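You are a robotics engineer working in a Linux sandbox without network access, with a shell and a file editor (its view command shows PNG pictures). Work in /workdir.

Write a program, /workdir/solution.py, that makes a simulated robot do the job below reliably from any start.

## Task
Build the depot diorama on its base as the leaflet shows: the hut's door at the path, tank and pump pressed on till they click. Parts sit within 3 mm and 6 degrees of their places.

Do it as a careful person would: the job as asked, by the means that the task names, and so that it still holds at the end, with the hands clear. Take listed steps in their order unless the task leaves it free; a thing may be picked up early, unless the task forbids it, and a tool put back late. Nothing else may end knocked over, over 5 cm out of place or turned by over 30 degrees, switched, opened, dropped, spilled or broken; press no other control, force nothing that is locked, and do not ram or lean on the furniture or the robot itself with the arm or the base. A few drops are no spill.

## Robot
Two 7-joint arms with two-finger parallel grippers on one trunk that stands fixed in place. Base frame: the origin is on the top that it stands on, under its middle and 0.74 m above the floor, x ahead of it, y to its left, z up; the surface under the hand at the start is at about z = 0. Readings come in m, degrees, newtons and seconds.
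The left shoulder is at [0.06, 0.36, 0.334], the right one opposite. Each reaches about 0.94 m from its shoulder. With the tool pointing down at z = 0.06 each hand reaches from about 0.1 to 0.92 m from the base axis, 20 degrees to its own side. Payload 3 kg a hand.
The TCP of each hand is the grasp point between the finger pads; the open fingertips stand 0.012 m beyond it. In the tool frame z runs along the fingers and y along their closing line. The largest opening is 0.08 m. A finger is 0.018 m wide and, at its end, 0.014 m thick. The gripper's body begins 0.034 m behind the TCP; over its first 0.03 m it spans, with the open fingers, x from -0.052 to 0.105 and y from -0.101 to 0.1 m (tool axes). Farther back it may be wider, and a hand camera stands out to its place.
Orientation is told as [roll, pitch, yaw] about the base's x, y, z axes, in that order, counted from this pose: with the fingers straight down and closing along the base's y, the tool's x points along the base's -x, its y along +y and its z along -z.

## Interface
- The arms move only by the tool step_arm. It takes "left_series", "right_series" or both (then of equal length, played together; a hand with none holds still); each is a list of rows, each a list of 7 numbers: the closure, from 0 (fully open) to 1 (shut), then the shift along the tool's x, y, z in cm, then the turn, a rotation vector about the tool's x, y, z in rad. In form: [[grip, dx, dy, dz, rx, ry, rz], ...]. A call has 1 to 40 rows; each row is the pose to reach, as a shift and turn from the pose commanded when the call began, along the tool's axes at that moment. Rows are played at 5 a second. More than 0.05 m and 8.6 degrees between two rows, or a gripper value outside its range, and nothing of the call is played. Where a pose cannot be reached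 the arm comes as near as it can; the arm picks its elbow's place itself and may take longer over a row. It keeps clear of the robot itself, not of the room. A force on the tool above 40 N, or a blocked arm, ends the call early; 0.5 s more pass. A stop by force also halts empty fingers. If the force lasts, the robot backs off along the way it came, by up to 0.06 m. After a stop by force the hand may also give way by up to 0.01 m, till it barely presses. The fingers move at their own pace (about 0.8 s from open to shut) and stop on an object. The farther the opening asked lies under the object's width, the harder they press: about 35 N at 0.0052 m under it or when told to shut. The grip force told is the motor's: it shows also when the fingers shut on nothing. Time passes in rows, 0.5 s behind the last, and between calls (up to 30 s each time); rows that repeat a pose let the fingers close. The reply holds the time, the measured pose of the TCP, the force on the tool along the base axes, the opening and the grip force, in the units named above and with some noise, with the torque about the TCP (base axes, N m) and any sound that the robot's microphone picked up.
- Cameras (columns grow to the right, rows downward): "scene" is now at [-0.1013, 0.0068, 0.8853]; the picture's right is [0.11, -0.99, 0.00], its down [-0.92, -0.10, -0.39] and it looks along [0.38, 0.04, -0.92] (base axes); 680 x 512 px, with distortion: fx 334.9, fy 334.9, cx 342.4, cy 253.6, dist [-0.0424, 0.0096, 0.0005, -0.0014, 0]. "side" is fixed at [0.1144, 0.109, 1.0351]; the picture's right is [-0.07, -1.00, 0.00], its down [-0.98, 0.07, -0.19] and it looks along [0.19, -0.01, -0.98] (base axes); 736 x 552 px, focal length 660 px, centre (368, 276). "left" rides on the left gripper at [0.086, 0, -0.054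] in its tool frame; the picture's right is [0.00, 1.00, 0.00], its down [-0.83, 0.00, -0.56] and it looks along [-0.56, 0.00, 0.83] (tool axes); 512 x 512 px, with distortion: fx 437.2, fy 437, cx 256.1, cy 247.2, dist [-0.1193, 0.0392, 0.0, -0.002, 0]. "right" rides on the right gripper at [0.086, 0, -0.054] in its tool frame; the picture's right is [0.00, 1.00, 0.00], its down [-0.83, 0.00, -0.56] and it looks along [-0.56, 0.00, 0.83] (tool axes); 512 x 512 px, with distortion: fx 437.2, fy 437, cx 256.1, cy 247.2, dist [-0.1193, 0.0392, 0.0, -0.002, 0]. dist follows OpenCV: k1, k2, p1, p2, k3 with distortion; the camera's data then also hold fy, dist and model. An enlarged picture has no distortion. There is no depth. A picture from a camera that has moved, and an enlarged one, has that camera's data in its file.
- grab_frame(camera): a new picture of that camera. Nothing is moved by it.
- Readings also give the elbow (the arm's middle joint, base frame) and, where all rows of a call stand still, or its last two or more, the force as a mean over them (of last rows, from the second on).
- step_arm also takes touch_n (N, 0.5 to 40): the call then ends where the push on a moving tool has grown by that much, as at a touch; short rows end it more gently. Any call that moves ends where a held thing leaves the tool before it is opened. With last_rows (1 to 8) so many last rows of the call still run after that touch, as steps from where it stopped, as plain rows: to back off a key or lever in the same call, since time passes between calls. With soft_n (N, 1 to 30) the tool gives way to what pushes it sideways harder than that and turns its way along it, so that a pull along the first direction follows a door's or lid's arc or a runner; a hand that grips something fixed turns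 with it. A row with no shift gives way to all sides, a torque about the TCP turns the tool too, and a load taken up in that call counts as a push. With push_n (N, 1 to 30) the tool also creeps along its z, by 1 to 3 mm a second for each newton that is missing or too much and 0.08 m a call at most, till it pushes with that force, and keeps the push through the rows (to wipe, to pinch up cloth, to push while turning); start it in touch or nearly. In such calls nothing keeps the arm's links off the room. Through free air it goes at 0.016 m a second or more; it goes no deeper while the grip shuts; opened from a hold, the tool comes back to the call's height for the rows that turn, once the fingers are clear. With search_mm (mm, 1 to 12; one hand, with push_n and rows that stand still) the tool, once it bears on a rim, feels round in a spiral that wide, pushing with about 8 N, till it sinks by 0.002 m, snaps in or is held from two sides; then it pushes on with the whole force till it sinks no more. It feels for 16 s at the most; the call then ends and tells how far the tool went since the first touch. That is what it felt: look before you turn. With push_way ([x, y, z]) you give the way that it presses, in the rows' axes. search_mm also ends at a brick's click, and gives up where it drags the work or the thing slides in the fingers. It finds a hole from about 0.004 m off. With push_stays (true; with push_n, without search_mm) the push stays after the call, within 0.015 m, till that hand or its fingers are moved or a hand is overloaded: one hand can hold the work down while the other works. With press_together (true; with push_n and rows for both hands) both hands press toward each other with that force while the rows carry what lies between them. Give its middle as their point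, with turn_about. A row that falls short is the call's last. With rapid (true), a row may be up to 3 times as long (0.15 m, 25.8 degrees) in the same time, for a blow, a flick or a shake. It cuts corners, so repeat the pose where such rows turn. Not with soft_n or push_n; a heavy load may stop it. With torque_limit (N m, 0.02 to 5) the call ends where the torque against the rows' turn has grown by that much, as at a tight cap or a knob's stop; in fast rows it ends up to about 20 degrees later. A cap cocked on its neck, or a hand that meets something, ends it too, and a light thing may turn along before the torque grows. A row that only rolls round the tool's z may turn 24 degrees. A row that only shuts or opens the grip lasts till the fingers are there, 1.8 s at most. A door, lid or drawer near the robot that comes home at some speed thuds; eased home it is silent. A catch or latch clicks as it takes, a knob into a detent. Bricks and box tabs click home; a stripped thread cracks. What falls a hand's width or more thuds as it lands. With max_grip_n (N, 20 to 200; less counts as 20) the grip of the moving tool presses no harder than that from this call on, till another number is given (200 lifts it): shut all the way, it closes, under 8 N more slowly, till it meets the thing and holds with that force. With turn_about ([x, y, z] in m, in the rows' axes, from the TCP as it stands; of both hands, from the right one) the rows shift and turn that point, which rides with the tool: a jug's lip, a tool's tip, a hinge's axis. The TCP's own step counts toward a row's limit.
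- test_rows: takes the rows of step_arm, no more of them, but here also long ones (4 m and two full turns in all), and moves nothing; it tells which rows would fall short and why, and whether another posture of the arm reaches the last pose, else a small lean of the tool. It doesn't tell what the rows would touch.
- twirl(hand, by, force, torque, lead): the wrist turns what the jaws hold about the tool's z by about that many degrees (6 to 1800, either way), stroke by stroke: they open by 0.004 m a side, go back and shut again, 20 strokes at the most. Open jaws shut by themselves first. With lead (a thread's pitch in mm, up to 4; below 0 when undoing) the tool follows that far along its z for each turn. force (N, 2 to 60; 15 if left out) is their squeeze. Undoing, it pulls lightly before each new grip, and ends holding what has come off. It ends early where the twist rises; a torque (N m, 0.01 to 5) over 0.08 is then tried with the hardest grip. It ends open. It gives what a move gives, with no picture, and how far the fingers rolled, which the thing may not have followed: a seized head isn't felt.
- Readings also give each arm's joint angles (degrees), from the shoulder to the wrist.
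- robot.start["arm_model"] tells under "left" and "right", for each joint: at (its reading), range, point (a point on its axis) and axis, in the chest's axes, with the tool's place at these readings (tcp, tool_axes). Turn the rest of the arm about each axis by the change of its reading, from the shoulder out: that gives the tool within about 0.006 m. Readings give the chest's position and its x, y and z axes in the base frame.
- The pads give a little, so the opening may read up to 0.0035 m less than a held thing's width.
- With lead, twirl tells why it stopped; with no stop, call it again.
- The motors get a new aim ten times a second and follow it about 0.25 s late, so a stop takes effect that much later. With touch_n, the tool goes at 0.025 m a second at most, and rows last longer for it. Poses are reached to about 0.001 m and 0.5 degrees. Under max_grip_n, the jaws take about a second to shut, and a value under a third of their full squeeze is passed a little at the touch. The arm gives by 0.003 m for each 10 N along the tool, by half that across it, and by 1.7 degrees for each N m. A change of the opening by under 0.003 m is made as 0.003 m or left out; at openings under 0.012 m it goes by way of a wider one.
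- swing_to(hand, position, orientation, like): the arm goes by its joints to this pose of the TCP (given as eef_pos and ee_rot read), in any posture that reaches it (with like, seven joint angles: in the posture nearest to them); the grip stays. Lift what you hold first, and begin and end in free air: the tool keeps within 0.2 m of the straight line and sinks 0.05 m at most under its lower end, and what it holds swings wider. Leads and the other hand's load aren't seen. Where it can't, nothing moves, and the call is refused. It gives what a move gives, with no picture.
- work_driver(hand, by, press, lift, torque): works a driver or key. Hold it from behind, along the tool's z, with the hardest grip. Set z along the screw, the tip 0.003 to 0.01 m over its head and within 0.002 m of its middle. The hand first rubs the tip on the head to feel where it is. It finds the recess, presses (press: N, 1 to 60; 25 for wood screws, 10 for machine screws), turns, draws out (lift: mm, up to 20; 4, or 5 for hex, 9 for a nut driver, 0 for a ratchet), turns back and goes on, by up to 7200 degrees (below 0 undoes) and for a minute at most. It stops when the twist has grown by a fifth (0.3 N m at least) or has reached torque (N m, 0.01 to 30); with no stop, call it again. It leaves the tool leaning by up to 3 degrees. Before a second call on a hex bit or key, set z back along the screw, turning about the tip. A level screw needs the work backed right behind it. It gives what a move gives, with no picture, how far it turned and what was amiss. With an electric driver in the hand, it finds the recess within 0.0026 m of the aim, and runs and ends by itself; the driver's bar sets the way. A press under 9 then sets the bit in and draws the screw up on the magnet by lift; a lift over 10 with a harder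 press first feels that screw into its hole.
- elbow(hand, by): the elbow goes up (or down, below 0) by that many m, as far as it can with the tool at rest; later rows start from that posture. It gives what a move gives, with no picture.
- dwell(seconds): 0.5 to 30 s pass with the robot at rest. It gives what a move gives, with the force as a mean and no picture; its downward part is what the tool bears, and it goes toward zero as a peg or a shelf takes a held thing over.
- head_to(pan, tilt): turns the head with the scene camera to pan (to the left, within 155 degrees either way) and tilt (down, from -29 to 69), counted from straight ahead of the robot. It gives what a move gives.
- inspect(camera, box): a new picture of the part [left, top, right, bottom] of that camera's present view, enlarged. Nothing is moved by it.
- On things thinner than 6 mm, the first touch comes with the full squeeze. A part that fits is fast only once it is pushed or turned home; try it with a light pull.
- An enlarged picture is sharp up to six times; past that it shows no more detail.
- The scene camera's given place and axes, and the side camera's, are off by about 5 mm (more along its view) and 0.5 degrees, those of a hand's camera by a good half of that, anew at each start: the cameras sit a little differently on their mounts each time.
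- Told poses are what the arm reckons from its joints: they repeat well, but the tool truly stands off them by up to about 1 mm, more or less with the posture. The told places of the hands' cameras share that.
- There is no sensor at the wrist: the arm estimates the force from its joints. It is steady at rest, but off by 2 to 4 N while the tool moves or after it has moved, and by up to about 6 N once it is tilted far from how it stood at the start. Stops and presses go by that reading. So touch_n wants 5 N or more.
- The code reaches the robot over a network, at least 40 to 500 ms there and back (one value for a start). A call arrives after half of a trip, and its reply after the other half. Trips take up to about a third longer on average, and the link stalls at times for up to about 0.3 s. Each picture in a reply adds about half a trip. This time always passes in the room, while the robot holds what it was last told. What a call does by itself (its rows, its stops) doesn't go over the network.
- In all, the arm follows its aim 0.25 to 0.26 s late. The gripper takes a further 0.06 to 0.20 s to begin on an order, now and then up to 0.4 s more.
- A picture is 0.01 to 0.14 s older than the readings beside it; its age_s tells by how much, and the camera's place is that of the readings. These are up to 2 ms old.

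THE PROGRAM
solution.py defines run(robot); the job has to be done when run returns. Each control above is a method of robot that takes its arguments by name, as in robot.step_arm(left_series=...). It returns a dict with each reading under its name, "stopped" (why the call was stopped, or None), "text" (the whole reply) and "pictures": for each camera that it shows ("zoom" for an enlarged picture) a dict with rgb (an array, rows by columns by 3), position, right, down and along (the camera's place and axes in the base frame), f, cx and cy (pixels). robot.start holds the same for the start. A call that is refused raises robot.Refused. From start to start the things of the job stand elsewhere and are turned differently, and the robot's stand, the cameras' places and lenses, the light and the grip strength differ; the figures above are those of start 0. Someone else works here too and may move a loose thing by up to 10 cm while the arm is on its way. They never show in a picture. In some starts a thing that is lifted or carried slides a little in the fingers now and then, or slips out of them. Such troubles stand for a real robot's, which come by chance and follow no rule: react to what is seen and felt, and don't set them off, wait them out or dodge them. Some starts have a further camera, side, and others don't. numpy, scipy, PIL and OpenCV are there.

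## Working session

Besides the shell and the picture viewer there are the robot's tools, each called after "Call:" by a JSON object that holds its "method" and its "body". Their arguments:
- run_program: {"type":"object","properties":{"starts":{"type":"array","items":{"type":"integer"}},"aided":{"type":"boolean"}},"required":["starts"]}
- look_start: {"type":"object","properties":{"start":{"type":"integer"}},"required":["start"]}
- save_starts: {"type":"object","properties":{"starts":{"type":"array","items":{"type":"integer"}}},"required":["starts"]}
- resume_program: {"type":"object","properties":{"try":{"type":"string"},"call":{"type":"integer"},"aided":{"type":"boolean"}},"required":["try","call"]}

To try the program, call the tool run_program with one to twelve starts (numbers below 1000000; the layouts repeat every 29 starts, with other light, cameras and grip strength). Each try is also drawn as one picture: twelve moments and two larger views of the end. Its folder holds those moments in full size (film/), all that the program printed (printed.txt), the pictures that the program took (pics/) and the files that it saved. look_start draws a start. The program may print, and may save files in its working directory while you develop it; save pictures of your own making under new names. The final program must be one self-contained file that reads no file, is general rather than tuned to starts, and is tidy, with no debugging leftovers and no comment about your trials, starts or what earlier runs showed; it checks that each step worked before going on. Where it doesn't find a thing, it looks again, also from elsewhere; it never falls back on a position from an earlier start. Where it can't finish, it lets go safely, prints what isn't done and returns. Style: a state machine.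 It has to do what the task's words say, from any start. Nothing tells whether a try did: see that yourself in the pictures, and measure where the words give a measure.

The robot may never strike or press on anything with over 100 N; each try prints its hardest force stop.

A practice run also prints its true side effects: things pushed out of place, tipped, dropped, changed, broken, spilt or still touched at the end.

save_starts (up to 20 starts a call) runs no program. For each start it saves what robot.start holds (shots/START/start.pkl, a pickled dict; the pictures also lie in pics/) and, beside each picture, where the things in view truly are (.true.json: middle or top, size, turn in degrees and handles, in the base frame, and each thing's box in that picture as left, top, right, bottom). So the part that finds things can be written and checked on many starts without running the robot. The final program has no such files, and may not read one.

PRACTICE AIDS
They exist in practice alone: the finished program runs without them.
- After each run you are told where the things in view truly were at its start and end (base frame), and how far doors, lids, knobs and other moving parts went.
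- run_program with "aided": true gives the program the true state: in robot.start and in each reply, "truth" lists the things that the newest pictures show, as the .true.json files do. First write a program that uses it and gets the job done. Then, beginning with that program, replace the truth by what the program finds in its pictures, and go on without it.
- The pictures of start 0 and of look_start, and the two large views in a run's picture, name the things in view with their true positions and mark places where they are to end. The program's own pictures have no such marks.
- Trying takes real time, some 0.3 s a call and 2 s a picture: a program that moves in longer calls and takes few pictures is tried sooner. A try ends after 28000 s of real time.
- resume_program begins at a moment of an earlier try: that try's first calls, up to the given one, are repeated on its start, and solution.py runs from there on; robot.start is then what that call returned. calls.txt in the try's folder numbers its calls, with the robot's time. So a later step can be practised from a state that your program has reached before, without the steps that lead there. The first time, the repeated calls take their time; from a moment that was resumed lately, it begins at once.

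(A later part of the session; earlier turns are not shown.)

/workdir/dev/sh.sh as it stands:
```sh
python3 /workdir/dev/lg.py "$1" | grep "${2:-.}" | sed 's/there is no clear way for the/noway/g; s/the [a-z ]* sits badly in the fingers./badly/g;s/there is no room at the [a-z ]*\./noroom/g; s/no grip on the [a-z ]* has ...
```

```bash
cd /workdir; cat src/l_build.py
```

```text
# --------------------------------------------------------- the state machine

class State(enum.Enum):
    SURVEY = 'find the base, the boards and the parts'
    ARRANGE = 'see whether every seat on the base will have room for a hand'
    SLIDE = 'slide the base a little to make that room'
    CHOOSE = 'take up the next step of the leaflet'
    LOCATE = 'see the part and the base from near by'
    PLAN = 'choose the hand and the grip'
    REACH = 'go to the part and check that it is still there'
    GRASP = 'grip it and lift it'
    NUDGE = 'drag it out of a tight place with the fingertips'
    CARRY = 'bring it to its goal'
    EYE = 'see whether it still sits in the fingers as it was gripped'
    WITNESS = 'see from the side how it sits in the fingers'
    OFFER = 'hold it out to the other hand'
    REST = 'put it down'
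    AIM = 'line it up with its seat'
    INSERT = 'ease it in and push it home'
    VERIFY = 'see that it is in before letting go'
    RELEASE = 'let go and back off'
    CHECK = 'see that it sits in its place'
    PRESS = 'press it home with the fingertips'
    INSPECT = 'look over the whole diorama'
    RECOVER = 'get clear after a trouble'
    FINISH = 'clear the hands away and report'


PATIENCE = 8
# By how many steps a step is put off when it has failed so often.
DELAYS = (0, 1.5, 3.5, len(STEPS))
HOVER = 2.5 * MM
SLENDER = ('pipe', 'tree', 'pole')


class Builder:
    """Each state is the method of its name; it returns the next state, or raises Trouble."""

    def __init__(self, robot):
        self.rig = Rig(robot)
        self.room = Room(self.rig.arms)
        self.crew = Crew(self.rig, self.room)
        self.built, self.troubles, self.rounds = {}, 0, collections.Counter()
        self.step = self.wanted = self.part = self.move = self.offered = None
        self.base_at_first = self.way_out = self.on_support = self.home = None
        self.barred, self.inspected, self.presses = [], set(), 0
        self.felt_home = self.doubted = self.witnessed = False
        self.state = State.SURVEY

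    def run(self):
        while self.state is not None:
            self.state = self.advance()

    def advance(self):
        try:
            return getattr(self, self.state.name.lower())()
        except (Trouble, ArithmeticError, LookupError, ValueError, cv2.error) as trouble:
            print(f'Could not {self.state.value}: {trouble}.')
            self.troubles += getattr(trouble, 'gravity', 3)
        if self.state is State.FINISH:
            return None
        return State.RECOVER if self.troubles < 2 * PATIENCE else State.FINISH

    @property
    def hand(self):
        return self.move.hand

    @property
    def tool(self):
        return self.rig.tool(self.hand)

    @property
    def in_hand(self):
        """The held part's pose in the tool's frame."""
        return self.crew.loads[self.hand][1]

    @property
    def support(self):
        return self.room.named(self.step.support)

    @property
    def up(self):
        return self.room.base.pose[:3, 2]

    def planner(self, caution=None):
        caution = caution or CAUTIONS[self.troubles >= 3]
        return Planner(self.rig, self.room, self.part, self.step, self.barred, self.offered, caution=caution)

    def survey(self):
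        for view in list(self.crew.overview()):
            self.room.note_clutter(view)
        for thing in self.room.things:
            if thing.kind != 'leaflet' and not thing.seen:
                any(thing.seen for _ in self.crew.comb(thing))
        return State.ARRANGE

    def arrange(self):
        base = self.part = self.room.base
        self.crew.sharpen(base)
        self.base_at_first = base.pose if self.base_at_first is None else self.base_at_first
        pose = handier_base(self.rig, self.room, self.base_at_first)
        self.move = pose is not None and self.planner().best_move(base.pose, Goals('seat', LIFT, [(0, pose)]), MOST_COST)
        return State.REACH if self.move else State.CHOOSE

    def slide(self):
        tool, base = self.tool, self.room.base
        way = [pose @ inverse(self.in_hand) for pose in walk(self.room, self.move.goal)]
        stopped = self.rig.glide(self.hand, [shift(z=tool[2, 3] - pose[2, 3]) @ pose for pose in way], pace=0.004, touch_n=30)
        base.put(self.tool @ self.in_hand, 8 * MM)
        self.way_out, self.troubles = None, self.troubles + 2
        self.crew.let_go(self.hand, self.move.leave.opening)
        if stopped:
            raise Trouble('the base met something')
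        return State.ARRANGE if self.troubles < PATIENCE else State.CHOOSE

    def choose(self):
        left = [step for step in STEPS if step not in self.built]
        ready = [step for step in left if self.rounds[step] < len(DELAYS)
                 and not any(s.kind in step.needs for s in left) and not any(step.kind in s.needs for s in self.built)]
        self.step = min(ready, key=lambda step: STEPS.index(step) + DELAYS[self.rounds[step]], default=None)
        self.part, self.barred, self.troubles = None, [], 0
        if self.step is None:
            return State.INSPECT
        self.rounds[self.step] += 1
        self.wanted = self.room.loose(self.step.kind)
        return State.LOCATE

    def locate(self):
        self.part = self.wanted
        self.crew.sharpen(self.room.base)
        self.crew.sharpen(self.part)
        return State.PLAN

    def plan(self):
        planner = self.planner()
        move = planner.plan()
        if move is None and self.offered is None:
            self.part, move = planner.clearing() or (self.part, None)
            if move is None and self.part.pose[2, 2] < 0.98:
                move = planner.shifting() or planner.dragging()
        if move is None:
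            self.part.blur = max(self.part.blur, 1.1 * SHARP)
            raise Trouble(f'no grip on the {self.part.kind} has room', gravity=3)
        self.move = move
        return State.NUDGE if move.purpose == 'drag' else State.REACH

    def nudge(self):
        rig, hand, take, part = self.rig, self.hand, self.move.take, self.part
        self.barred.append((hand, take.tool))
        rig.set_jaws(hand, 0)
        self.crew.travel(hand, take.empty)
        rig.glide(hand, [take.tool @ shift(z=-BACK_OFF), shift(z=0.012) @ take.tool], pace=0.005, touch_n=7)
        rig.glide(hand, [shift(z=-8 * MM) @ take.tool], pace=0.0015, touch_n=5)
        if gap(self.tool, take.tool)[0] < 0.01:
            pressed = shift(z=-5 * GIVE) @ self.tool
            rig.glide(hand, [pressed, pressed, self.move.leave.tool @ inverse(take.tool) @ pressed], pace=0.004, touch_n=14)
        part.put(shift(*(self.tool - take.tool)[:2, 3]) @ part.pose, 8 * MM)
        rig.glide(hand, [shift(z=5 * MM) @ self.tool, shift(z=5 * MM) @ self.tool @ shift(z=-BACK_OFF)], pace=0.008)
        self.crew.scan(hand)
        self.troubles += 1
        return State.LOCATE if self.troubles < PATIENCE else State.CHOOSE

    def reach(self):
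        part, take, planned = self.part, self.move.take, self.part.pose
        self.barred.append((self.hand, take.tool))
        self.rig.set_jaws(self.hand, take.opening)
        self.crew.travel(self.hand, take.empty)
        if self.offered is None:
            self.crew.scan(self.hand)
        else:
            view = self.rig.view(self.hand, closely=True)
            view.screens += self.rig.hand_bodies(self.offered.hand)
            fit = fit_pose(part.solid, planned, [view], self.room.bodies(part), 4 * MM, leeway(1, 1, 2, 2), slack=SLACK[part.kind])
            part.put(fit.pose if fit.quality > 0.5 else planned, MM)
        if not part.found:
            raise Trouble(f'the {part.kind} is gone from its place')
        point = apply(inverse(planned) @ take.tool, 3 * MM * Z)
        change = offset_from(part.pose, planned, point)
        if np.linalg.norm(change[:3]) > 8 * MM or np.linalg.norm(change[3:]) > 0.2:
            raise Trouble(f'the {part.kind} has been moved')
        planner = self.planner(CAUTIONS[-1])
        take.tool = planner.off_floor(nudged(take.tool, change * [1, 1, 1, 0, 0, 1], 3 * MM * Z), self.move.grip.width)
        if take.tool is None or planner.hand_room(take.tool, self.move.grip, LIFT) is None:
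            raise Trouble(f'there is no room at the {part.kind}')
        return State.GRASP

    def grasp(self):
        rig, hand, part, goal = self.rig, self.hand, self.part, self.move.take.tool
        self.way_out = goal @ shift(z=-BACK_OFF)
        rig.glide(hand, [self.way_out, goal @ shift(z=-0.7 * BACK_OFF)], pace=0.012)
        stopped = rig.glide(hand, [goal], pace=0.005, touch_n=7)
        if gap(self.tool, goal)[0] > 2.5 * MM:
            raise Trouble(f'the fingers did not get round the {part.kind}: {stopped}')
        rig.set_jaws(hand, self.move.grip.width + 3 * MM, 0)
        amiss = abs(rig.opening(hand) + 0.5 * MM - self.move.grip.width) > 3 * MM
        if not self.crew.holds(hand) or (amiss and self.move.purpose != 'shift'):
            part.seen = part.known = part.held or self.crew.holds(hand)
            rig.set_jaws(hand, self.move.take.opening)
            raise Trouble(f'the fingers did not close on the {part.kind}')
        miss = inverse(self.tool) @ goal
        self.crew.loads[hand] = part.solid, shift(y=-miss[1, 3]) @ miss @ inverse(self.move.grip.pose)
        if part is self.room.base:
            return State.SLIDE
        self.doubted = self.move.purpose == 'seat' and (part.held or part.pose[2, 2] < 0.98)
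        part.held, self.witnessed = True, False
        if self.offered is not None:
            giver, opening, self.offered, self.way_out = self.offered.hand, self.offered.leave.opening, None, None
            self.crew.let_go(giver, opening)
            self.crew.park(giver)
        else:
            self.way_out = shift(z=LIFT) @ self.tool
            if rig.glide(hand, [self.way_out], pace=0.005, touch_n=25):
                raise Trouble(f'the {part.kind} did not come up')
        return State.CARRY if self.measure_held([rig.view(hand)]).quality > 0.45 else State.WITNESS

    def fit_held(self, views, slip=None):
        """Fits the held part in views: near its known pose in the fingers, or loosely after a slip from that."""
        part, tool = self.part, self.tool
        wobble = 0.4 if self.witnessed or part.kind in WALLS + ('roof', 'trestle', 'fence') else 4
        slip, slide, swivel = (np.eye(4), 0.15 if self.witnessed else 0.5, wobble) if slip is None else (slip, 4, 6)
        start = tool @ slip @ self.in_hand
        prior = held_leeway(tool, apply(start, part.solid.centre), (slide, 0.3, slide), (wobble, swivel, wobble))
        reach = (2 + 2 * slide) * MM
        return fit_pose(part.solid, start, views, self.room.bodies(part), reach, prior, slack=SLACK[part.kind])

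    def note_held(self, pose):
        if not self.crew.holds(self.hand):
            raise Trouble(f'the {self.part.kind} has slipped out')
        self.crew.loads[self.hand] = self.part.solid, inverse(self.tool) @ pose
        self.part.put(pose, MM)

    def measure_held(self, views):
        fit = self.fit_held(views)
        self.doubted |= gap(fit.pose, self.tool @ self.in_hand)[0] > 1.2 * MM
        self.note_held(fit.pose)
        return fit

    def has_slid(self, views):
        """Measures the held part by its own hand's camera, and tells whether it seems to have slid."""
        fit = self.measure_held(views)
        slides = SLIDES[:1] if fit.quality > 0.88 else SLIDES
        return fit.quality < 0.55 or any(self.fit_held(views, slip).beats(fit, 0.5) for slip in slides)

    def carry(self):
        self.way_out, before = None, self.tool
        self.crew.sharpen(self.room.base)
        move = self.planner().delivery(self.move, Grip(self.part.solid, inverse(self.in_hand)))
        if move is None:
            raise Trouble(f'the {self.part.kind} sits badly in the fingers', gravity=3)
        self.move, self.on_support = move, inverse(self.support.pose) @ move.goal
        self.crew.travel(self.hand, move.leave.posture if move.purpose == 'offer' else move.leave.laden)
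        self.witnessed &= gap(before, self.tool)[0] < 0.08
        return State.EYE

    def eye(self):
        views, purpose = [self.rig.view(self.hand)], self.move.purpose
        self.doubted |= self.has_slid(views) or (purpose == 'seat' and self.part.kind in SLENDER)
        if self.doubted and not self.witnessed:
            return State.WITNESS
        if purpose == 'seat':
            self.sight(views, 4 * MM)
        return {'seat': State.AIM, 'offer': State.OFFER}.get(purpose, State.REST)

    def study_held(self):
        """Measures the held part from two sides, however it may have slid, and whichever end it was taken by."""
        views = [self.rig.view(self.hand)] + self.crew.side_views(self.hand, self.part)
        best = kept = self.fit_held(views)
        for slips, enough in ((SLIDES, 0.9), (SWIVELS, 0.62)):
            for fit in (self.fit_held(views, slip) for slip in slips if best.quality < enough):
                best = fit if fit.beats(kept, 0.3) and fit.quality > max(best.quality, 0.4) else best
        self.note_held(best.pose)
        if not FOLDS[self.part.kind]:
            fit = self.fit_held(views, self.in_hand @ upended(self.part.solid) @ inverse(self.in_hand))
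            best = fit if fit.beats(best, 0.3) and fit.quality > 0.6 else best
            self.note_held(best.pose)
        if best is not kept:
            self.note_held(self.fit_held(views, np.eye(4)).pose)

    def witness(self):
        self.way_out, self.troubles = None, self.troubles + 0.25
        self.study_held()
        self.doubted, self.witnessed = False, True
        return State.CARRY

    def offer(self):
        self.move.leave.tool, self.move.leave.posture = self.tool, self.rig.posture(self.hand)
        self.offered = self.move
        return State.PLAN

    def rest(self):
        self.way_out, goal = self.tool, self.move.goal @ inverse(self.in_hand)
        self.rig.glide(self.hand, [shift(z=8 * MM) @ goal], pace=0.005, touch_n=6)
        self.rig.glide(self.hand, [shift(z=-MM) @ goal], pace=0.0015, touch_n=5)
        self.part.put(self.tool @ self.in_hand, 5 * MM)
        self.part.held, self.way_out = False, None
        self.crew.let_go(self.hand, self.move.leave.opening)
        self.crew.scan(self.hand)
        self.troubles += 1
        return State.LOCATE if self.troubles < PATIENCE else State.CHOOSE

    def sight(self, views, reach):
        """Measures the support in views from the present posture, and notes the tool's pose that seats the part."""
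        self.room.follow(self.support, views, reach)
        if not self.support.found:
            raise Trouble('the base is not where it was')
        self.home = self.support.pose @ self.on_support @ inverse(self.in_hand)

    def aim(self):
        rig, hand, solid, self.way_out = self.rig, self.hand, self.part.solid, self.tool
        rim = self.step.depth - self.step.misfit(self.on_support)[1]
        self.crew.ease(hand, shift(*self.up * (rim + 8 * MM)) @ self.home, self.up, 0.6 * MM)
        foot = padded(apply(self.tool @ self.in_hand, solid.outer[solid.outer[:, 2] < 3 * MM]), 0.015)
        views = [rig.view(hand)] + ([rig.view(hand, foot)] if rig.zoom_box(hand, foot) else [])
        if self.has_slid(views) and not self.witnessed:
            raise Trouble(f'the {self.part.kind} may have slid in the fingers')
        self.sight(views, 1.5 * MM)
        self.crew.ease(hand, shift(*self.up * (rim + HOVER)) @ self.home, self.up)
        return State.INSERT

    def shortfall(self):
        return (self.tool[:3, 3] - self.home[:3, 3]) @ self.up

    def insert(self):
        rig, hand, step, up, rim = self.rig, self.hand, self.step, self.up, self.shortfall() - HOVER
        entered, fully = max(rim - 5 * MM, 0.45 * rim), step.misfit(self.on_support)[1] < MM
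        self.way_out, clicks = shift(*up * LIFT) @ self.tool, rig.clicks
        rig.glide(hand, [shift(*up * -min(9 * MM, self.shortfall())) @ self.tool], pace=0.0015, touch_n=6)
        if self.shortfall() > entered and self.crew.holds(hand):
            rig.push(hand, -up, 12, search_mm=2 if self.troubles < 1.5 else 4)
        if self.shortfall() > entered and rig.clicks == clicks:
            raise Trouble(f'the {step.kind} does not go in')
        rig.glide(hand, [shift(*up * -max(self.shortfall() + 4 * MM * fully, 0)) @ self.tool], pace=0.003, touch_n=10)
        if fully:
            rig.push(hand, -up, 30 if step.clicks else 12)
        self.felt_home = rig.clicks > clicks if step.clicks else fully and abs(self.shortfall()) < 1.5 * MM
        return State.RELEASE if self.felt_home else State.VERIFY

    def verify(self):
        step = self.step
        self.study_held()
        aside, above, askew = step.misfit(inverse(self.support.pose) @ self.part.pose)
        allowed = step.depth if step.clicks else max(step.misfit(self.on_support)[1] + 3.5 * MM, step.depth - 0.015)
        if aside > 4 * MM or above > allowed or askew > 8:
            raise Trouble(f'the {step.kind} is not in its seat')
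        return State.RELEASE

    def release(self):
        self.part.put(self.tool @ self.in_hand, 2 * MM, self.support)
        self.part.held, self.way_out, self.presses = False, None, 0
        self.crew.let_go(self.hand, self.move.leave.opening)
        return State.CHECK

    def check(self):
        part, step = self.part, self.step
        part.built = True
        fit = self.room.seated(part, step, [self.rig.view(self.hand)])
        if fit.quality < 0.55 or not self.felt_home:
            fit = self.room.seated(part, step, [self.crew.look_at(part, 0.22)])
        aside, above, askew = step.misfit(inverse(self.support.pose) @ fit.pose)
        there = fit.quality > 0.45 and aside < 3 * MM and askew < 6
        if self.felt_home if step.clicks else there and above < (3 * MM if self.felt_home else 1.2 * MM):
            self.built[step] = part
            return State.CHOOSE
        if there and self.presses < 2:
            return State.PRESS
        part.put(fit.pose, 2 * SHARP, self.room.base)
        part.built, part.seen = False, fit.quality > 0.45
        raise Trouble(f'the {part.kind} does not sit right')

    def press(self):
        self.presses += 1
        move = self.planner().pressing()
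        if move is None:
            raise Trouble(f'no hand gets on top of the {self.part.kind}')
        rig, self.move, clicks = self.rig, move, self.rig.clicks
        self.crew.travel(self.hand, move.leave.empty)
        rig.set_jaws(self.hand, 0)
        fit = self.room.seated(self.part, self.step, [rig.view(self.hand)])
        top = self.part.solid.high[2] * Z
        goal = shift(*apply(fit.pose, top) - apply(move.leave.tool, TIP_LENGTH * Z)) @ move.leave.tool
        self.way_out = shift(z=LIFT) @ goal
        self.crew.ease(self.hand, shift(z=6 * MM) @ goal, Z, 0.6 * MM)
        rig.glide(self.hand, [shift(z=-self.step.depth) @ goal], pace=0.002, touch_n=7)
        rig.push(self.hand, -Z, 30 if self.step.clicks else 12, seconds=2)
        proud = apply(inverse(self.support.pose @ self.step.seat) @ self.tool, TIP_LENGTH * Z)[2] - top[2]
        self.felt_home = rig.clicks > clicks or proud < 1.2 * MM
        rig.glide(self.hand, [self.way_out, goal @ shift(z=-BACK_OFF)], pace=0.008)
        self.way_out = None
        return State.CHECK

    def inspect(self):
        unseen = [step for step in self.built if step not in self.inspected]
        self.inspected.update(unseen)
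        view = self.crew.look(self.room.base.centre + 0.03 * Z, 0.42) if unseen else None
        for step in unseen:
            part = self.built[step]
            if self.room.seated(part, step, [view]).quality > 0.55:
                continue
            fit = self.room.seated(part, step, [self.crew.look_at(part, 0.25)])
            if fit.quality < 0.4 and fit.points > 40:
                part.built = part.seen = False
                del self.built[step]
        return State.CHOOSE if unseen else State.FINISH

    def recover(self):
        part, way_out, self.way_out = self.part, self.way_out, None
        for hand in HANDS:
            if self.crew.loads[hand] and not self.crew.holds(hand):
                self.room.lose(part, self.rig.tool(hand) @ self.crew.loads[hand][1])
                self.crew.loads[hand], self.offered = (), None
        if way_out is not None:
            self.rig.glide(self.hand, [frame(self.tool[:3, :3], way_out[:3, 3])], pace=0.005, touch_n=25)
        if self.offered is not None:
            self.crew.park(other(self.offered.hand))
            self.move, self.offered = self.offered, None
        if part is None:
            return State.CHOOSE
        if part.held and self.troubles < PATIENCE + 3:
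            self.move.purpose = self.move.purpose if self.troubles < PATIENCE else None
            self.barred.append((self.hand, self.move.leave.tool))
            self.doubted, self.witnessed = True, False
            return State.CARRY
        if part.held:
            self.room.lose(part, self.tool @ self.in_hand)
            self.crew.set_down(self.hand)
        if self.troubles >= PATIENCE:
            part.built = False
            return State.CHOOSE
        return State.ARRANGE if part is self.room.base else State.CHECK if part.built else State.LOCATE

    def finish(self):
        for hand in sorted(HANDS, key=lambda h: not self.crew.loads[h]):
            try:
                self.crew.set_down(hand)
                self.crew.park(hand)
            except Trouble as trouble:
                print(f'Could not clear the {hand} hand away: {trouble}.')
        left = [step.kind for step in STEPS if step not in self.built]
        print(f'Not done: {", ".join(left)}.' if left else 'The diorama is built.')


def run(robot):
    Builder(robot).run()
```

```bash
cd /workdir; cat dev/lg.py | head -60; W=200 sh dev/sh.sh 30 | tail -40
```

```text
"""python3 dev/lg.py RUN [a-b] : short log (states, troubles) or the full log of states a..b"""
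import sys,re,glob
def rundir(r): return glob.glob(f'/workdir/runs/*{r}')[-1] if 'start' in r else sorted(glob.glob(f'/workdir/runs/*_start{r}'))[-1]
L=open(rundir(sys.argv[1])+'/log.txt').read().split('\n')
def tidy(l):
    l=re.sub(r'''"(left|right) joints allow[^\]]*\],? ?''','',l).replace("{'taken': ''}",'').replace('{}','');l=re.sub(r' +',' ',l).replace('[ ','[').replace(' ]',']');return l[:int(260)]
if len(sys.argv)>2:
    for rg in sys.argv[2:]:
        a,b=map(int,(rg+'-'+rg).split('-')[:2]);n=0
        for l in L:
            m=re.match(r'\[(\d+)\]',l);n=int(m[1]) if m else n
            if a<=n<=b and 'grab_frame' not in l: print(tidy(l))
else:
    out='';n=0
    for l in L:
        m=re.match(r'\[(\d+)\] (\w+) (.*) call=(\d+) t=(\d+)',l)
        if m:
            n=m[1]
            if m[2]=='LOCATE' and last=='CHOOSE' or m[2] in('INSPECT','FINISH'): out+=f'\n[{n}] t={m[5]} {m[3] or m[2]}:'
            if m[2] in('PRESS','REST','OFFER','SLIDE','VERIFY','NUDGE'): out+=f' {m[2]}[{n}]'
            last=m[2]
        elif l.startswith('!!'): out+=f" ![{n}]{l.split(': ',1)[-1][:60]}"
        elif l.startswith('    witness'): out+=f' W[{n}]'+tidy(l.split('foot')[1]).strip()
        elif l.startswith('    TRUTH'): out+=' T'+l[10:].replace(',','').replace('0.','.')
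        elif 'REFUSED' in l: out+=f' R[{n}]'
        elif 'search_mm' in l: out+=' S'
        elif 'click' in l: out+=' click'
        elif l.startswith('    shortfall'): out+=' sf'+l.split()[1]
        elif l.startswith('    move') and last=='PLAN': w=l.split();out+=f' {w[2][0]}{w[4]}/{w[6]}'
        elif l.startswith('    on seat') and last=='CHECK': out+=' '+tidy(l.split('deg')[1]).replace('True','').replace('False','unfelt')
        elif 'Error' in l: out+='\n'+l
    print(out)
[4] t=40 LOCATE: l2.7/22/22 sf-0.3  [0.2 -0.1 0.3] 
[15] t=94 LOCATE: l5.4/30/30 sf-0.7  [0.3 -0.3 0.6] 
[26] t=143 LOCATE: l2.6/15/15 sf0.0  [0.3 0.3 0.5] 
[37] t=191 LOCATE: l3.1/30/30 S sf-0.2  [0.3 -0.4 0.4] 
[48] t=251 LOCATE: l3.0/45/45 sf-0.8  [1.2 0.5 0.4] 
[59] t=295 LOCATE: l4.5/19/67 W[65][-13.6 0.5 8.3] sf-2.7 VERIFY[70] W[70][2.2 -0.1 -6.2] ![72]the pipe does not sit right.  [0. 0. 0.] unfelt l5.1/0/5 W[80][-1.5 -0.4 1.8] REST[83] l3.5/3/38 OFFER[90
[104] t=530 LOCATE: r1.5/22/23 W[110][-0.7 0.6 0.6] sf0.2  [0.4 -2.3 1.2] 
[118] t=612 LOCATE: r0.6/8/6 sf0.7  [0.1 0.3 1.3] 
[129] t=659 LOCATE: r4.7/22/65 W[135][0.1 -0.1 -0.3] OFFER[138] l1.6/37/30 W[144][1.2 0.2 -1.1] sf-1.5  [0.2 -1.8 0.6] 
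[152] t=776 LOCATE: r0.2/0/0 W[158][-2.9 -0.2 1.2] sf1.4  [0.2 0.3 0.5] 
[166] t=839 LOCATE: r1.6/15/15 W[172][-0.2 -0. 0.4] sf-0.1  [0.4 0.3 0.2] 
[180] t=889 LOCATE: r2.0/15/15 sf-0.3  [0.2 0.2 0.4] 
[191] t=934 LOCATE: r2.8/23/22 sf-0.3  [0.3 0.5 0.3] 
[202] t=976 INSPECT:
[204] t=1001 INSPECT:
[205] t=1001 FINISH: ![205]end wall.
```

```bash
cd /workdir; cat src/g_room.py
```

```text
# --------------------------------------------------------- what stands where

PARTS = ('window wall', 'end wall', 'end wall', 'door wall', 'roof', 'tank', 'tree', 'trestle', 'pump', 'pipe',
         'pole', 'fence', 'fence')
FLAT = WALLS + ('fence',)
SLACK = {**dict.fromkeys(SOLIDS, 0.3 * MM), **dict.fromkeys(WALLS + ('base',), 0.0), 'tree': MM, 'leaflet': MM}
# Poses that a fit doesn't find by itself: a lean in a holder, and a shift by which edges fall on one another.
LEANS = [turn(X, angle) for angle in (-6, 6)]
VARIANTS = {**dict.fromkeys(WALLS + ('pole',), LEANS), 'fence': LEANS + [shift(x=x * MM) for x in (-7, -3.5, 3.5, 7)]}
KIT_RADIUS, ROLL_RADIUS = 0.62, 0.45
TABLE_MIDDLE = np.array([0.35, 0.2, 0])
SHARP = 3.5 * MM


class Thing:
    """A thing of the job where it was last seen; blur (m) is how far off that may be.

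    It is known while it stays where it has been seen from near by; its haunt is the last such pose.
    """

    def __init__(self, kind):
        self.kind, self.solid = kind, SOLIDS[kind]
        self.host, self.local, self.blur = None, None, 1.0
        self.seen = self.known = self.held = self.built = False
        self.mirages, self.haunt = [], None

    @property
    def pose(self):
        return self.local if self.host is None else self.host.pose @ self.local

    @property
    def centre(self):
        return apply(self.pose, self.solid.centre)

    @property
    def found(self):
        return self.seen and (self.host is None or self.host.found)

    def refuted_at(self, place):
        return any(np.linalg.norm(place - mirage) < 0.03 for mirage in self.mirages)

    def rides(self, thing):
        return self.host is not None and (self.host is thing or self.host.rides(thing))

    def put(self, pose, blur, host=None):
        self.local = pose if host is None else inverse(host.pose) @ pose
        self.host, self.blur, self.seen = host, blur, True
        if blur <= SHARP:
            self.known, self.haunt = True, pose

    def covers(self, points):
        """Which points lie over this fixture."""
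        return np.all(np.abs(apply(inverse(self.pose), points)[..., :2]) < self.solid.high[:2], -1)


def view_error(view, point):
    """How far a view may misplace what it shows at a point."""
    return 0.5 * MM + np.linalg.norm(point - view.eye) * (0.007 if view.camera.name in HANDS else 0.014)


def flat_on_table(pose):
    return shift(z=-pose[2, 3]) @ about(pose[:3, 3], swing_onto(pose[:3, 2], Z)) @ pose


def shown_share(solid, pose, eye, around, view=None):
    """How much of a body is in sight from an eye, and within a view's frame."""
    points = apply(pose, solid.sparse)
    free = trace(around, eye, unit(points - eye))[1] > np.linalg.norm(points - eye, axis=1) - 4 * MM
    return (free if view is None else free & view.shows(points)).mean()


def broadside(solid, pose, eye):
    """How large a body looks from an eye, as a share of how large it can look."""
    areas = np.linalg.inv(np.cov(solid.skin[::10].T))
    sight = unit(apply(inverse(pose), eye) - solid.centre)
    return np.sqrt(sight @ areas @ sight / np.linalg.eigvalsh(areas)[-1])


def upended(solid):
    """The turn of a body end for end, in its own frame."""
    return about(solid.centre, turn(Y, 180))


def wrong_end(pose, view):
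    """Whether a view shows the other end of the tank than a pose would: only its bottom has a dark bore."""
    sight = unit(apply(inverse(pose), view.eye))[2]
    rings = np.array([lathe([(radius, 35 * (sight > 0))], sides=16) for radius in (1, 4, 7, 14)]) * MM
    light = view.sample(view.project(apply(pose, rings))).mean(-1)
    plain = light[:-1].min() > 0.6 * light[-1].min()
    return abs(sight) > 0.5 and view.shows(apply(pose, rings)).all() and plain != (sight > 0)


class Room:
    """The things of the job, kept up to date by each new view."""

    def __init__(self, arms):
        self.stands = np.vstack([STAND + arm.shoulder * [1, 1, 0] for arm in arms.values()])
        self.things = [Thing(kind) for kind in FIXTURES + PARTS]
        self.heaps = np.zeros((0, 3))

    @property
    def base(self):
        return self.things[0]

    @property
    def floors(self):
        return self.things[:3]

    @property
    def parts(self):
        return self.things[len(FIXTURES):]

    def loose(self, kind):
        """The part of a kind that is to be built in next: of two, the one that is harder to reach."""
        return min((t for t in self.parts if t.kind == kind and not t.built),
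                   key=lambda t: cdist([t.centre], self.stands).min() if t.found else np.inf)

    def imagined(self, base_pose, steps):
        """The room as it would be with the base in a pose and these steps done."""
        room = copy.deepcopy(self, {id(solid): solid for solid in SOLIDS.values()})
        room.base.put(base_pose, MM)
        for step in steps:
            part = room.loose(step.kind)
            part.put(room.named(step.support).pose @ step.seat, MM)
            part.built = True
        return room

    def named(self, kind):
        return next(t for t in self.things if t.kind == kind)

    def missing(self):
        return [t for t in self.things if not (t.seen or t.held or t.built)]

    def bodies(self, *but):
        return [(TABLE, np.eye(4))] + [(t.solid, t.pose) for t in self.things if t.found and t not in but]

    def wall(self):
        """A frame on the wall behind the kit, with y into it. The leaflet's back is at it, and the boards face it."""
        leaflet, boards = self.named('leaflet'), self.floors[1:]
        if leaflet.local is None:
            return shift(x=0.66) @ turn(Z, -90)
        ahead = sum(t.pose[:3, 1] * np.sign(t.pose[0, 1]) for t in (leaflet, *boards) if t.local is not None)
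        return shift(*apply(leaflet.pose, leaflet.solid.high[1] * Y)) @ swing_onto(Y, ahead * [1, 1, 0])

    def level(self, points):
        """The height of the table, board or base under points."""
        return np.max([np.zeros(np.shape(points)[:-1])]
                      + [t.covers(points) * (GROUND if t is self.base else BOARD_TOP) * MM
                         for t in self.floors if t.seen], axis=0)

    def levelled(self, thing, pose, within=4):
        """A pose tipped by up to so many degrees till the thing stands or lies flat on one floor; or None."""
        ups = pose[:3, :3] @ UPS[thing.kind].T
        up = ups[:, ups[2].argmax()]
        pose = about(apply(pose, thing.solid.centre), swing_onto(up, Z)) @ pose
        points = apply(pose, thing.solid.outer)
        feet = self.level(points[points[:, 2] < points[:, 2].min() + MM])
        return pose if thing.kind in FIXTURES or (angle_between(up, Z) < within and not np.ptp(feet)) else None

    def settled(self, thing, pose, eye):
        """A pose slid along the line of sight till it rests on its floor, unless it is known to lie on something else."""
        flat = self.levelled(thing, pose)
        pose = pose if flat is None else flat
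        points, centre = apply(pose, thing.solid.outer), apply(pose, thing.solid.centre)
        rise = (self.level(points) * (thing.kind not in FIXTURES) - points[:, 2]).max()
        aloft = thing.known and thing.kind not in FIXTURES and rise < -6 * MM
        return pose if aloft else shift(*(centre - eye) * rise / min(centre[2] - eye[2], -0.03)) @ pose

    def measure(self, thing, view, start, blur, solid=None):
        """Fits a resting thing in a view, from a pose that may be off by blur."""
        def fitted(pose):
            height, tilt = (1.5, 4) if self.levelled(thing, pose) is None else (0.4, error / 20 if fixture else 1)
            prior = leeway(blur / MM, max(height, error / 3), tilt, np.degrees(blur / solid.radius) + 3 * (not fixture))
            resting = self.settled(thing, pose, view.eye)
            return fit_pose(solid, pose, [view], around, 1.5 * blur, prior, resting, slack=SLACK[thing.kind])

        solid, error, fixture = solid or thing.solid, view_error(view, start[:3, 3]) / MM, thing.kind in FIXTURES
        riders = [t for t in self.things if t.rides(thing) and t.seen and not t.held]
        around = self.bodies(thing, *riders) + [(t.solid, start @ inverse(thing.pose) @ t.pose) for t in riders]
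        variants = [np.eye(4), *VARIANTS.get(thing.kind, ())] + [upended(thing.solid)] * bool(abs(start[2, 2]) < 0.9)
        fits = [fitted(start @ variant) for variant in variants]
        best = max(fits, key=lambda fit: fit.quality)
        if thing.kind == 'tank' and wrong_end(best.pose, view):
            return Fit(start)
        return best if best.beats(fits[0], 0.4) else fits[0]

    def accept(self, thing, pose, view):
        """Takes a pose that was seen in a view for a thing's own."""
        blur, first = view_error(view, pose[:3, 3]), thing.local is None
        if blur > SHARP:
            pose = self.settled(thing, pose, view.eye)
        on_base = self.base.seen and thing.kind not in FIXTURES and self.base.covers(pose[:3, 3])
        thing.put(pose, blur, self.base if on_base else None)
        if first:
            self.stock(thing)

    def stock(self, board):
        """Takes parts that haven't been seen from near by to stand in their holders on a board."""
        for kind, x, y in HOLDERS.get(board.kind, ()):
            pose = board.pose @ shift(x * MM, y * MM, BOARD_TOP * MM)
            twins = [t for t in self.parts if t.kind == kind and t.host is not board]
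            if not any(t.known and gap(t.pose, pose)[0] < 0.015 for t in twins):
                for part in [t for t in twins if t.haunt is None][:1]:
                    part.put(pose, 4 * MM, board)

    def review(self, view):
        """Checks things against a view: corrects those that are there, and strikes those that are gone."""
        for thing in self.things:
            if not thing.found or thing.held or thing.built:
                continue
            fixture, error = thing.kind in FIXTURES, view_error(view, thing.centre)
            if not fixture and (view.camera.name not in HANDS or thing.solid.radius < 22 * view.pixel_size(thing.centre)):
                continue
            share = shown_share(thing.solid, thing.pose, view.eye, self.bodies(thing) + view.screens, view)
            if share < (0.2 if fixture else 0.4):
                continue
            fit = self.measure(thing, view, thing.pose, thing.blur + error + MM)
            if fit.quality > 0.5:
                if thing is self.base and fit.quality > 0.6 and share > 0.35:
                    fit = self.calibrate(view, fit)
                if error < 2.5 * thing.blur:
                    self.accept(thing, fit.pose, view)
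            elif share > 0.55 and not (thing.known and fit.quality > (0.2 if error > SHARP else 0.4)):
                if thing.blur > 2 * error and not thing.known:
                    self.refute(thing)
                thing.seen = thing.known = False

    def refute(self, thing):
        """Takes back a sighting from afar, and what was inferred from it."""
        thing.mirages.append(thing.centre)
        for doubtful in [t for t in self.things if t is thing or (t.rides(thing) and thing.haunt is None)]:
            doubtful.host, doubtful.local, doubtful.seen = None, doubtful.haunt, False

    def calibrate(self, view, fit):
        """Corrects a camera's mount by the base, which lies flat on the table."""
        before = view.pose
        view.camera.learn(view, self.base.solid, fit, flat_on_table(fit.pose), leeway(500, 0.6, 0.1, 90))
        fit.pose = view.pose @ inverse(before) @ fit.pose
        return fit

    def overlap(self, thing, points, depth):
        """The share of a thing's points that lie so deep in another thing."""
        return max((solid.distance(apply(inverse(pose), points)) < -depth).mean() for solid, pose in self.bodies(thing))

    def vacant(self, thing, pose):
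        """Whether no other thing is known to be where a part would be in a pose."""
        centre, points = apply(pose, thing.solid.centre), apply(pose, thing.solid.sparse)
        taken = any(np.linalg.norm(t.centre - centre) < 0.012
                    or (t.solid.distance(apply(inverse(t.pose), points)) < 3 * MM).mean() > 0.7
                    for t in self.parts if t.found and t is not thing)
        return thing.kind in FIXTURES or not (taken or self.overlap(thing, points, 3 * MM) > 0.15)

    def beyond(self, thing, points):
        """How far points lie outside the region where a thing can be."""
        circles = [(self.base.centre, KIT_RADIUS) if self.base.local is not None else (TABLE_MIDDLE, 0.9)]
        circles += [(thing.haunt[:3, 3], ROLL_RADIUS)] if thing.haunt is not None else []
        return np.min([np.linalg.norm(points[..., :2] - centre[:2], axis=-1) - radius for centre, radius in circles], 0)

    def search(self, view, things):
        """Looks for missing things in a view, as they rest on a floor."""
        sketch = Sketch(view, self.bodies(), CELL) if things else None
        for thing in things:
            fixture, best = thing.kind in FIXTURES, Fit(None)
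            solid = LOOKS[thing.kind] if thing.kind in HOLDERS and thing.local is None else None
            for pose in [] if thing.seen else sketch.candidates(thing.kind):
                centre = apply(pose, thing.solid.centre)
                refuted = view_error(view, centre) > SHARP and thing.refuted_at(centre)
                tiny = thing.solid.radius < 19 * view.pixel_size(centre)
                if refuted or tiny or best.quality > 0.85 or self.beyond(thing, centre) > 0:
                    continue
                fit = self.measure(thing, view, pose, 4 * MM + 0.03 * thing.solid.radius, solid)
                if fit.quality > best.quality and self.vacant(thing, fit.pose):
                    screens = view.screens + ([] if fixture else self.bodies())
                    best = fit if shown_share(thing.solid, fit.pose, view.eye, screens, view) > 0.3 else best
            if best.quality > (0.56 if fixture or thing.kind == 'tank' else 0.64):
                self.accept(thing, best.pose, view)
                sketch.add([(t.solid, t.pose) for t in self.things if thing in (t, t.host)])

    def traces(self, part, view):
        """Places where a view shows a missing part's colours."""
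        sketch = Sketch(view, self.bodies(), CELL)
        spots = sketch.likely_spots(part.kind, sketch.evidence(part.kind), 2, 0.35)
        return [view.on_level(pixel, level + 0.012) for pixel, level in spots]

    def puzzle_out(self, part, views, place):
        """Looks for a missing part near a place in views from several sides, however it may lean there."""
        def fitted(pose, reach, count):
            slack = SLACK[part.kind] + 0.5 * MM
            return fit_pose(part.solid, pose, views, self.bodies(), reach, leeway(5, 5, 12, 12), count=count, slack=slack)

        clues, best = [Clue(Sketch(view, self.bodies(), CELL), part.kind, place) for view in views], Fit(None)
        for pose in free_candidates(part.solid, clues, place):
            fit = fitted(pose, 8 * MM, 120) if best.quality < 0.65 else Fit(None)
            if fit.quality > 0.7 * best.quality:
                best = max(best, fitted(fit.pose, 3 * MM, 300), key=lambda fit: fit.quality)
        if best.quality > 0.54 and best.points > 150 and self.vacant(part, best.pose):
            self.accept(part, best.pose, views[-1])

    def follow(self, support, views, reach):
        """Measures the base anew in views from near by, and a part on it that is to bear another."""
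        base = self.base
        fit = fit_pose(base.solid, base.pose, views, self.bodies(base), reach, leeway(2, 0.6, 0.15, 0.5),
                       flat_on_table(base.pose), count=500)
        if fit.quality > 0.5:
            base.put(fit.pose, MM)
        elif fit.quality < 0.25 and fit.points > 60:
            base.seen = False
        if support is not base and base.seen:
            fit = fit_pose(support.solid, support.pose, views, self.bodies(support), reach, leeway(1, 0.3, 0.1, 1),
                           slack=SLACK[support.kind])
            if fit.quality > 0.5:
                support.put(fit.pose, MM, base)

    def seated(self, part, step, views):
        """Fits a part that should stand in its seat, or in the way to it. The first view shows its support."""
        support = self.named(step.support)
        self.follow(support, views[:1], 3 * MM)
        seat = min(support.pose @ step.seat @ symmetries(part.kind, 15), key=lambda pose: gap(pose, part.pose)[1])
        fits = [fit_pose(part.solid, start, views, self.bodies(part), 3 * MM, leeway(0.6, free, 1, 1.5),
                         slack=SLACK[part.kind])
                for start, free in ((seat, 1), (shift(z=part.pose[2, 3] - seat[2, 3]) @ seat, 4))]
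        fit = fits[int(fits[1].quality > fits[0].quality + 0.03)]
        if fit.quality > 0.45:
            part.put(fit.pose, MM, support)
        return fit

    def lose(self, part, pose):
        """Notes that a part has fallen from a pose."""
        centre = apply(pose, part.solid.centre)
        part.put(set_on(part.solid, frame(pose[:3, :3]), centre, self.level(centre)), SHARP)
        part.held = part.seen = part.known = False

    def note_clutter(self, view):
        """Takes large strange patches for heaps that grow toward their middles."""
        sketch = Sketch(view, self.bodies(), 6 * MM)
        clutter = sketch.clutter()
        inward = cv2.distanceTransform(clutter.astype(np.uint8), cv2.DIST_L2, 3)[clutter] / sketch.span(1.0)
        points = view.on_level(sketch.pixels(np.argwhere(clutter)[:, ::-1]), 0.01)
        points[:, 2] = np.minimum(0.012 + 0.45 * inward, 0.08)
        self.heaps = np.vstack([self.heaps, points])
```

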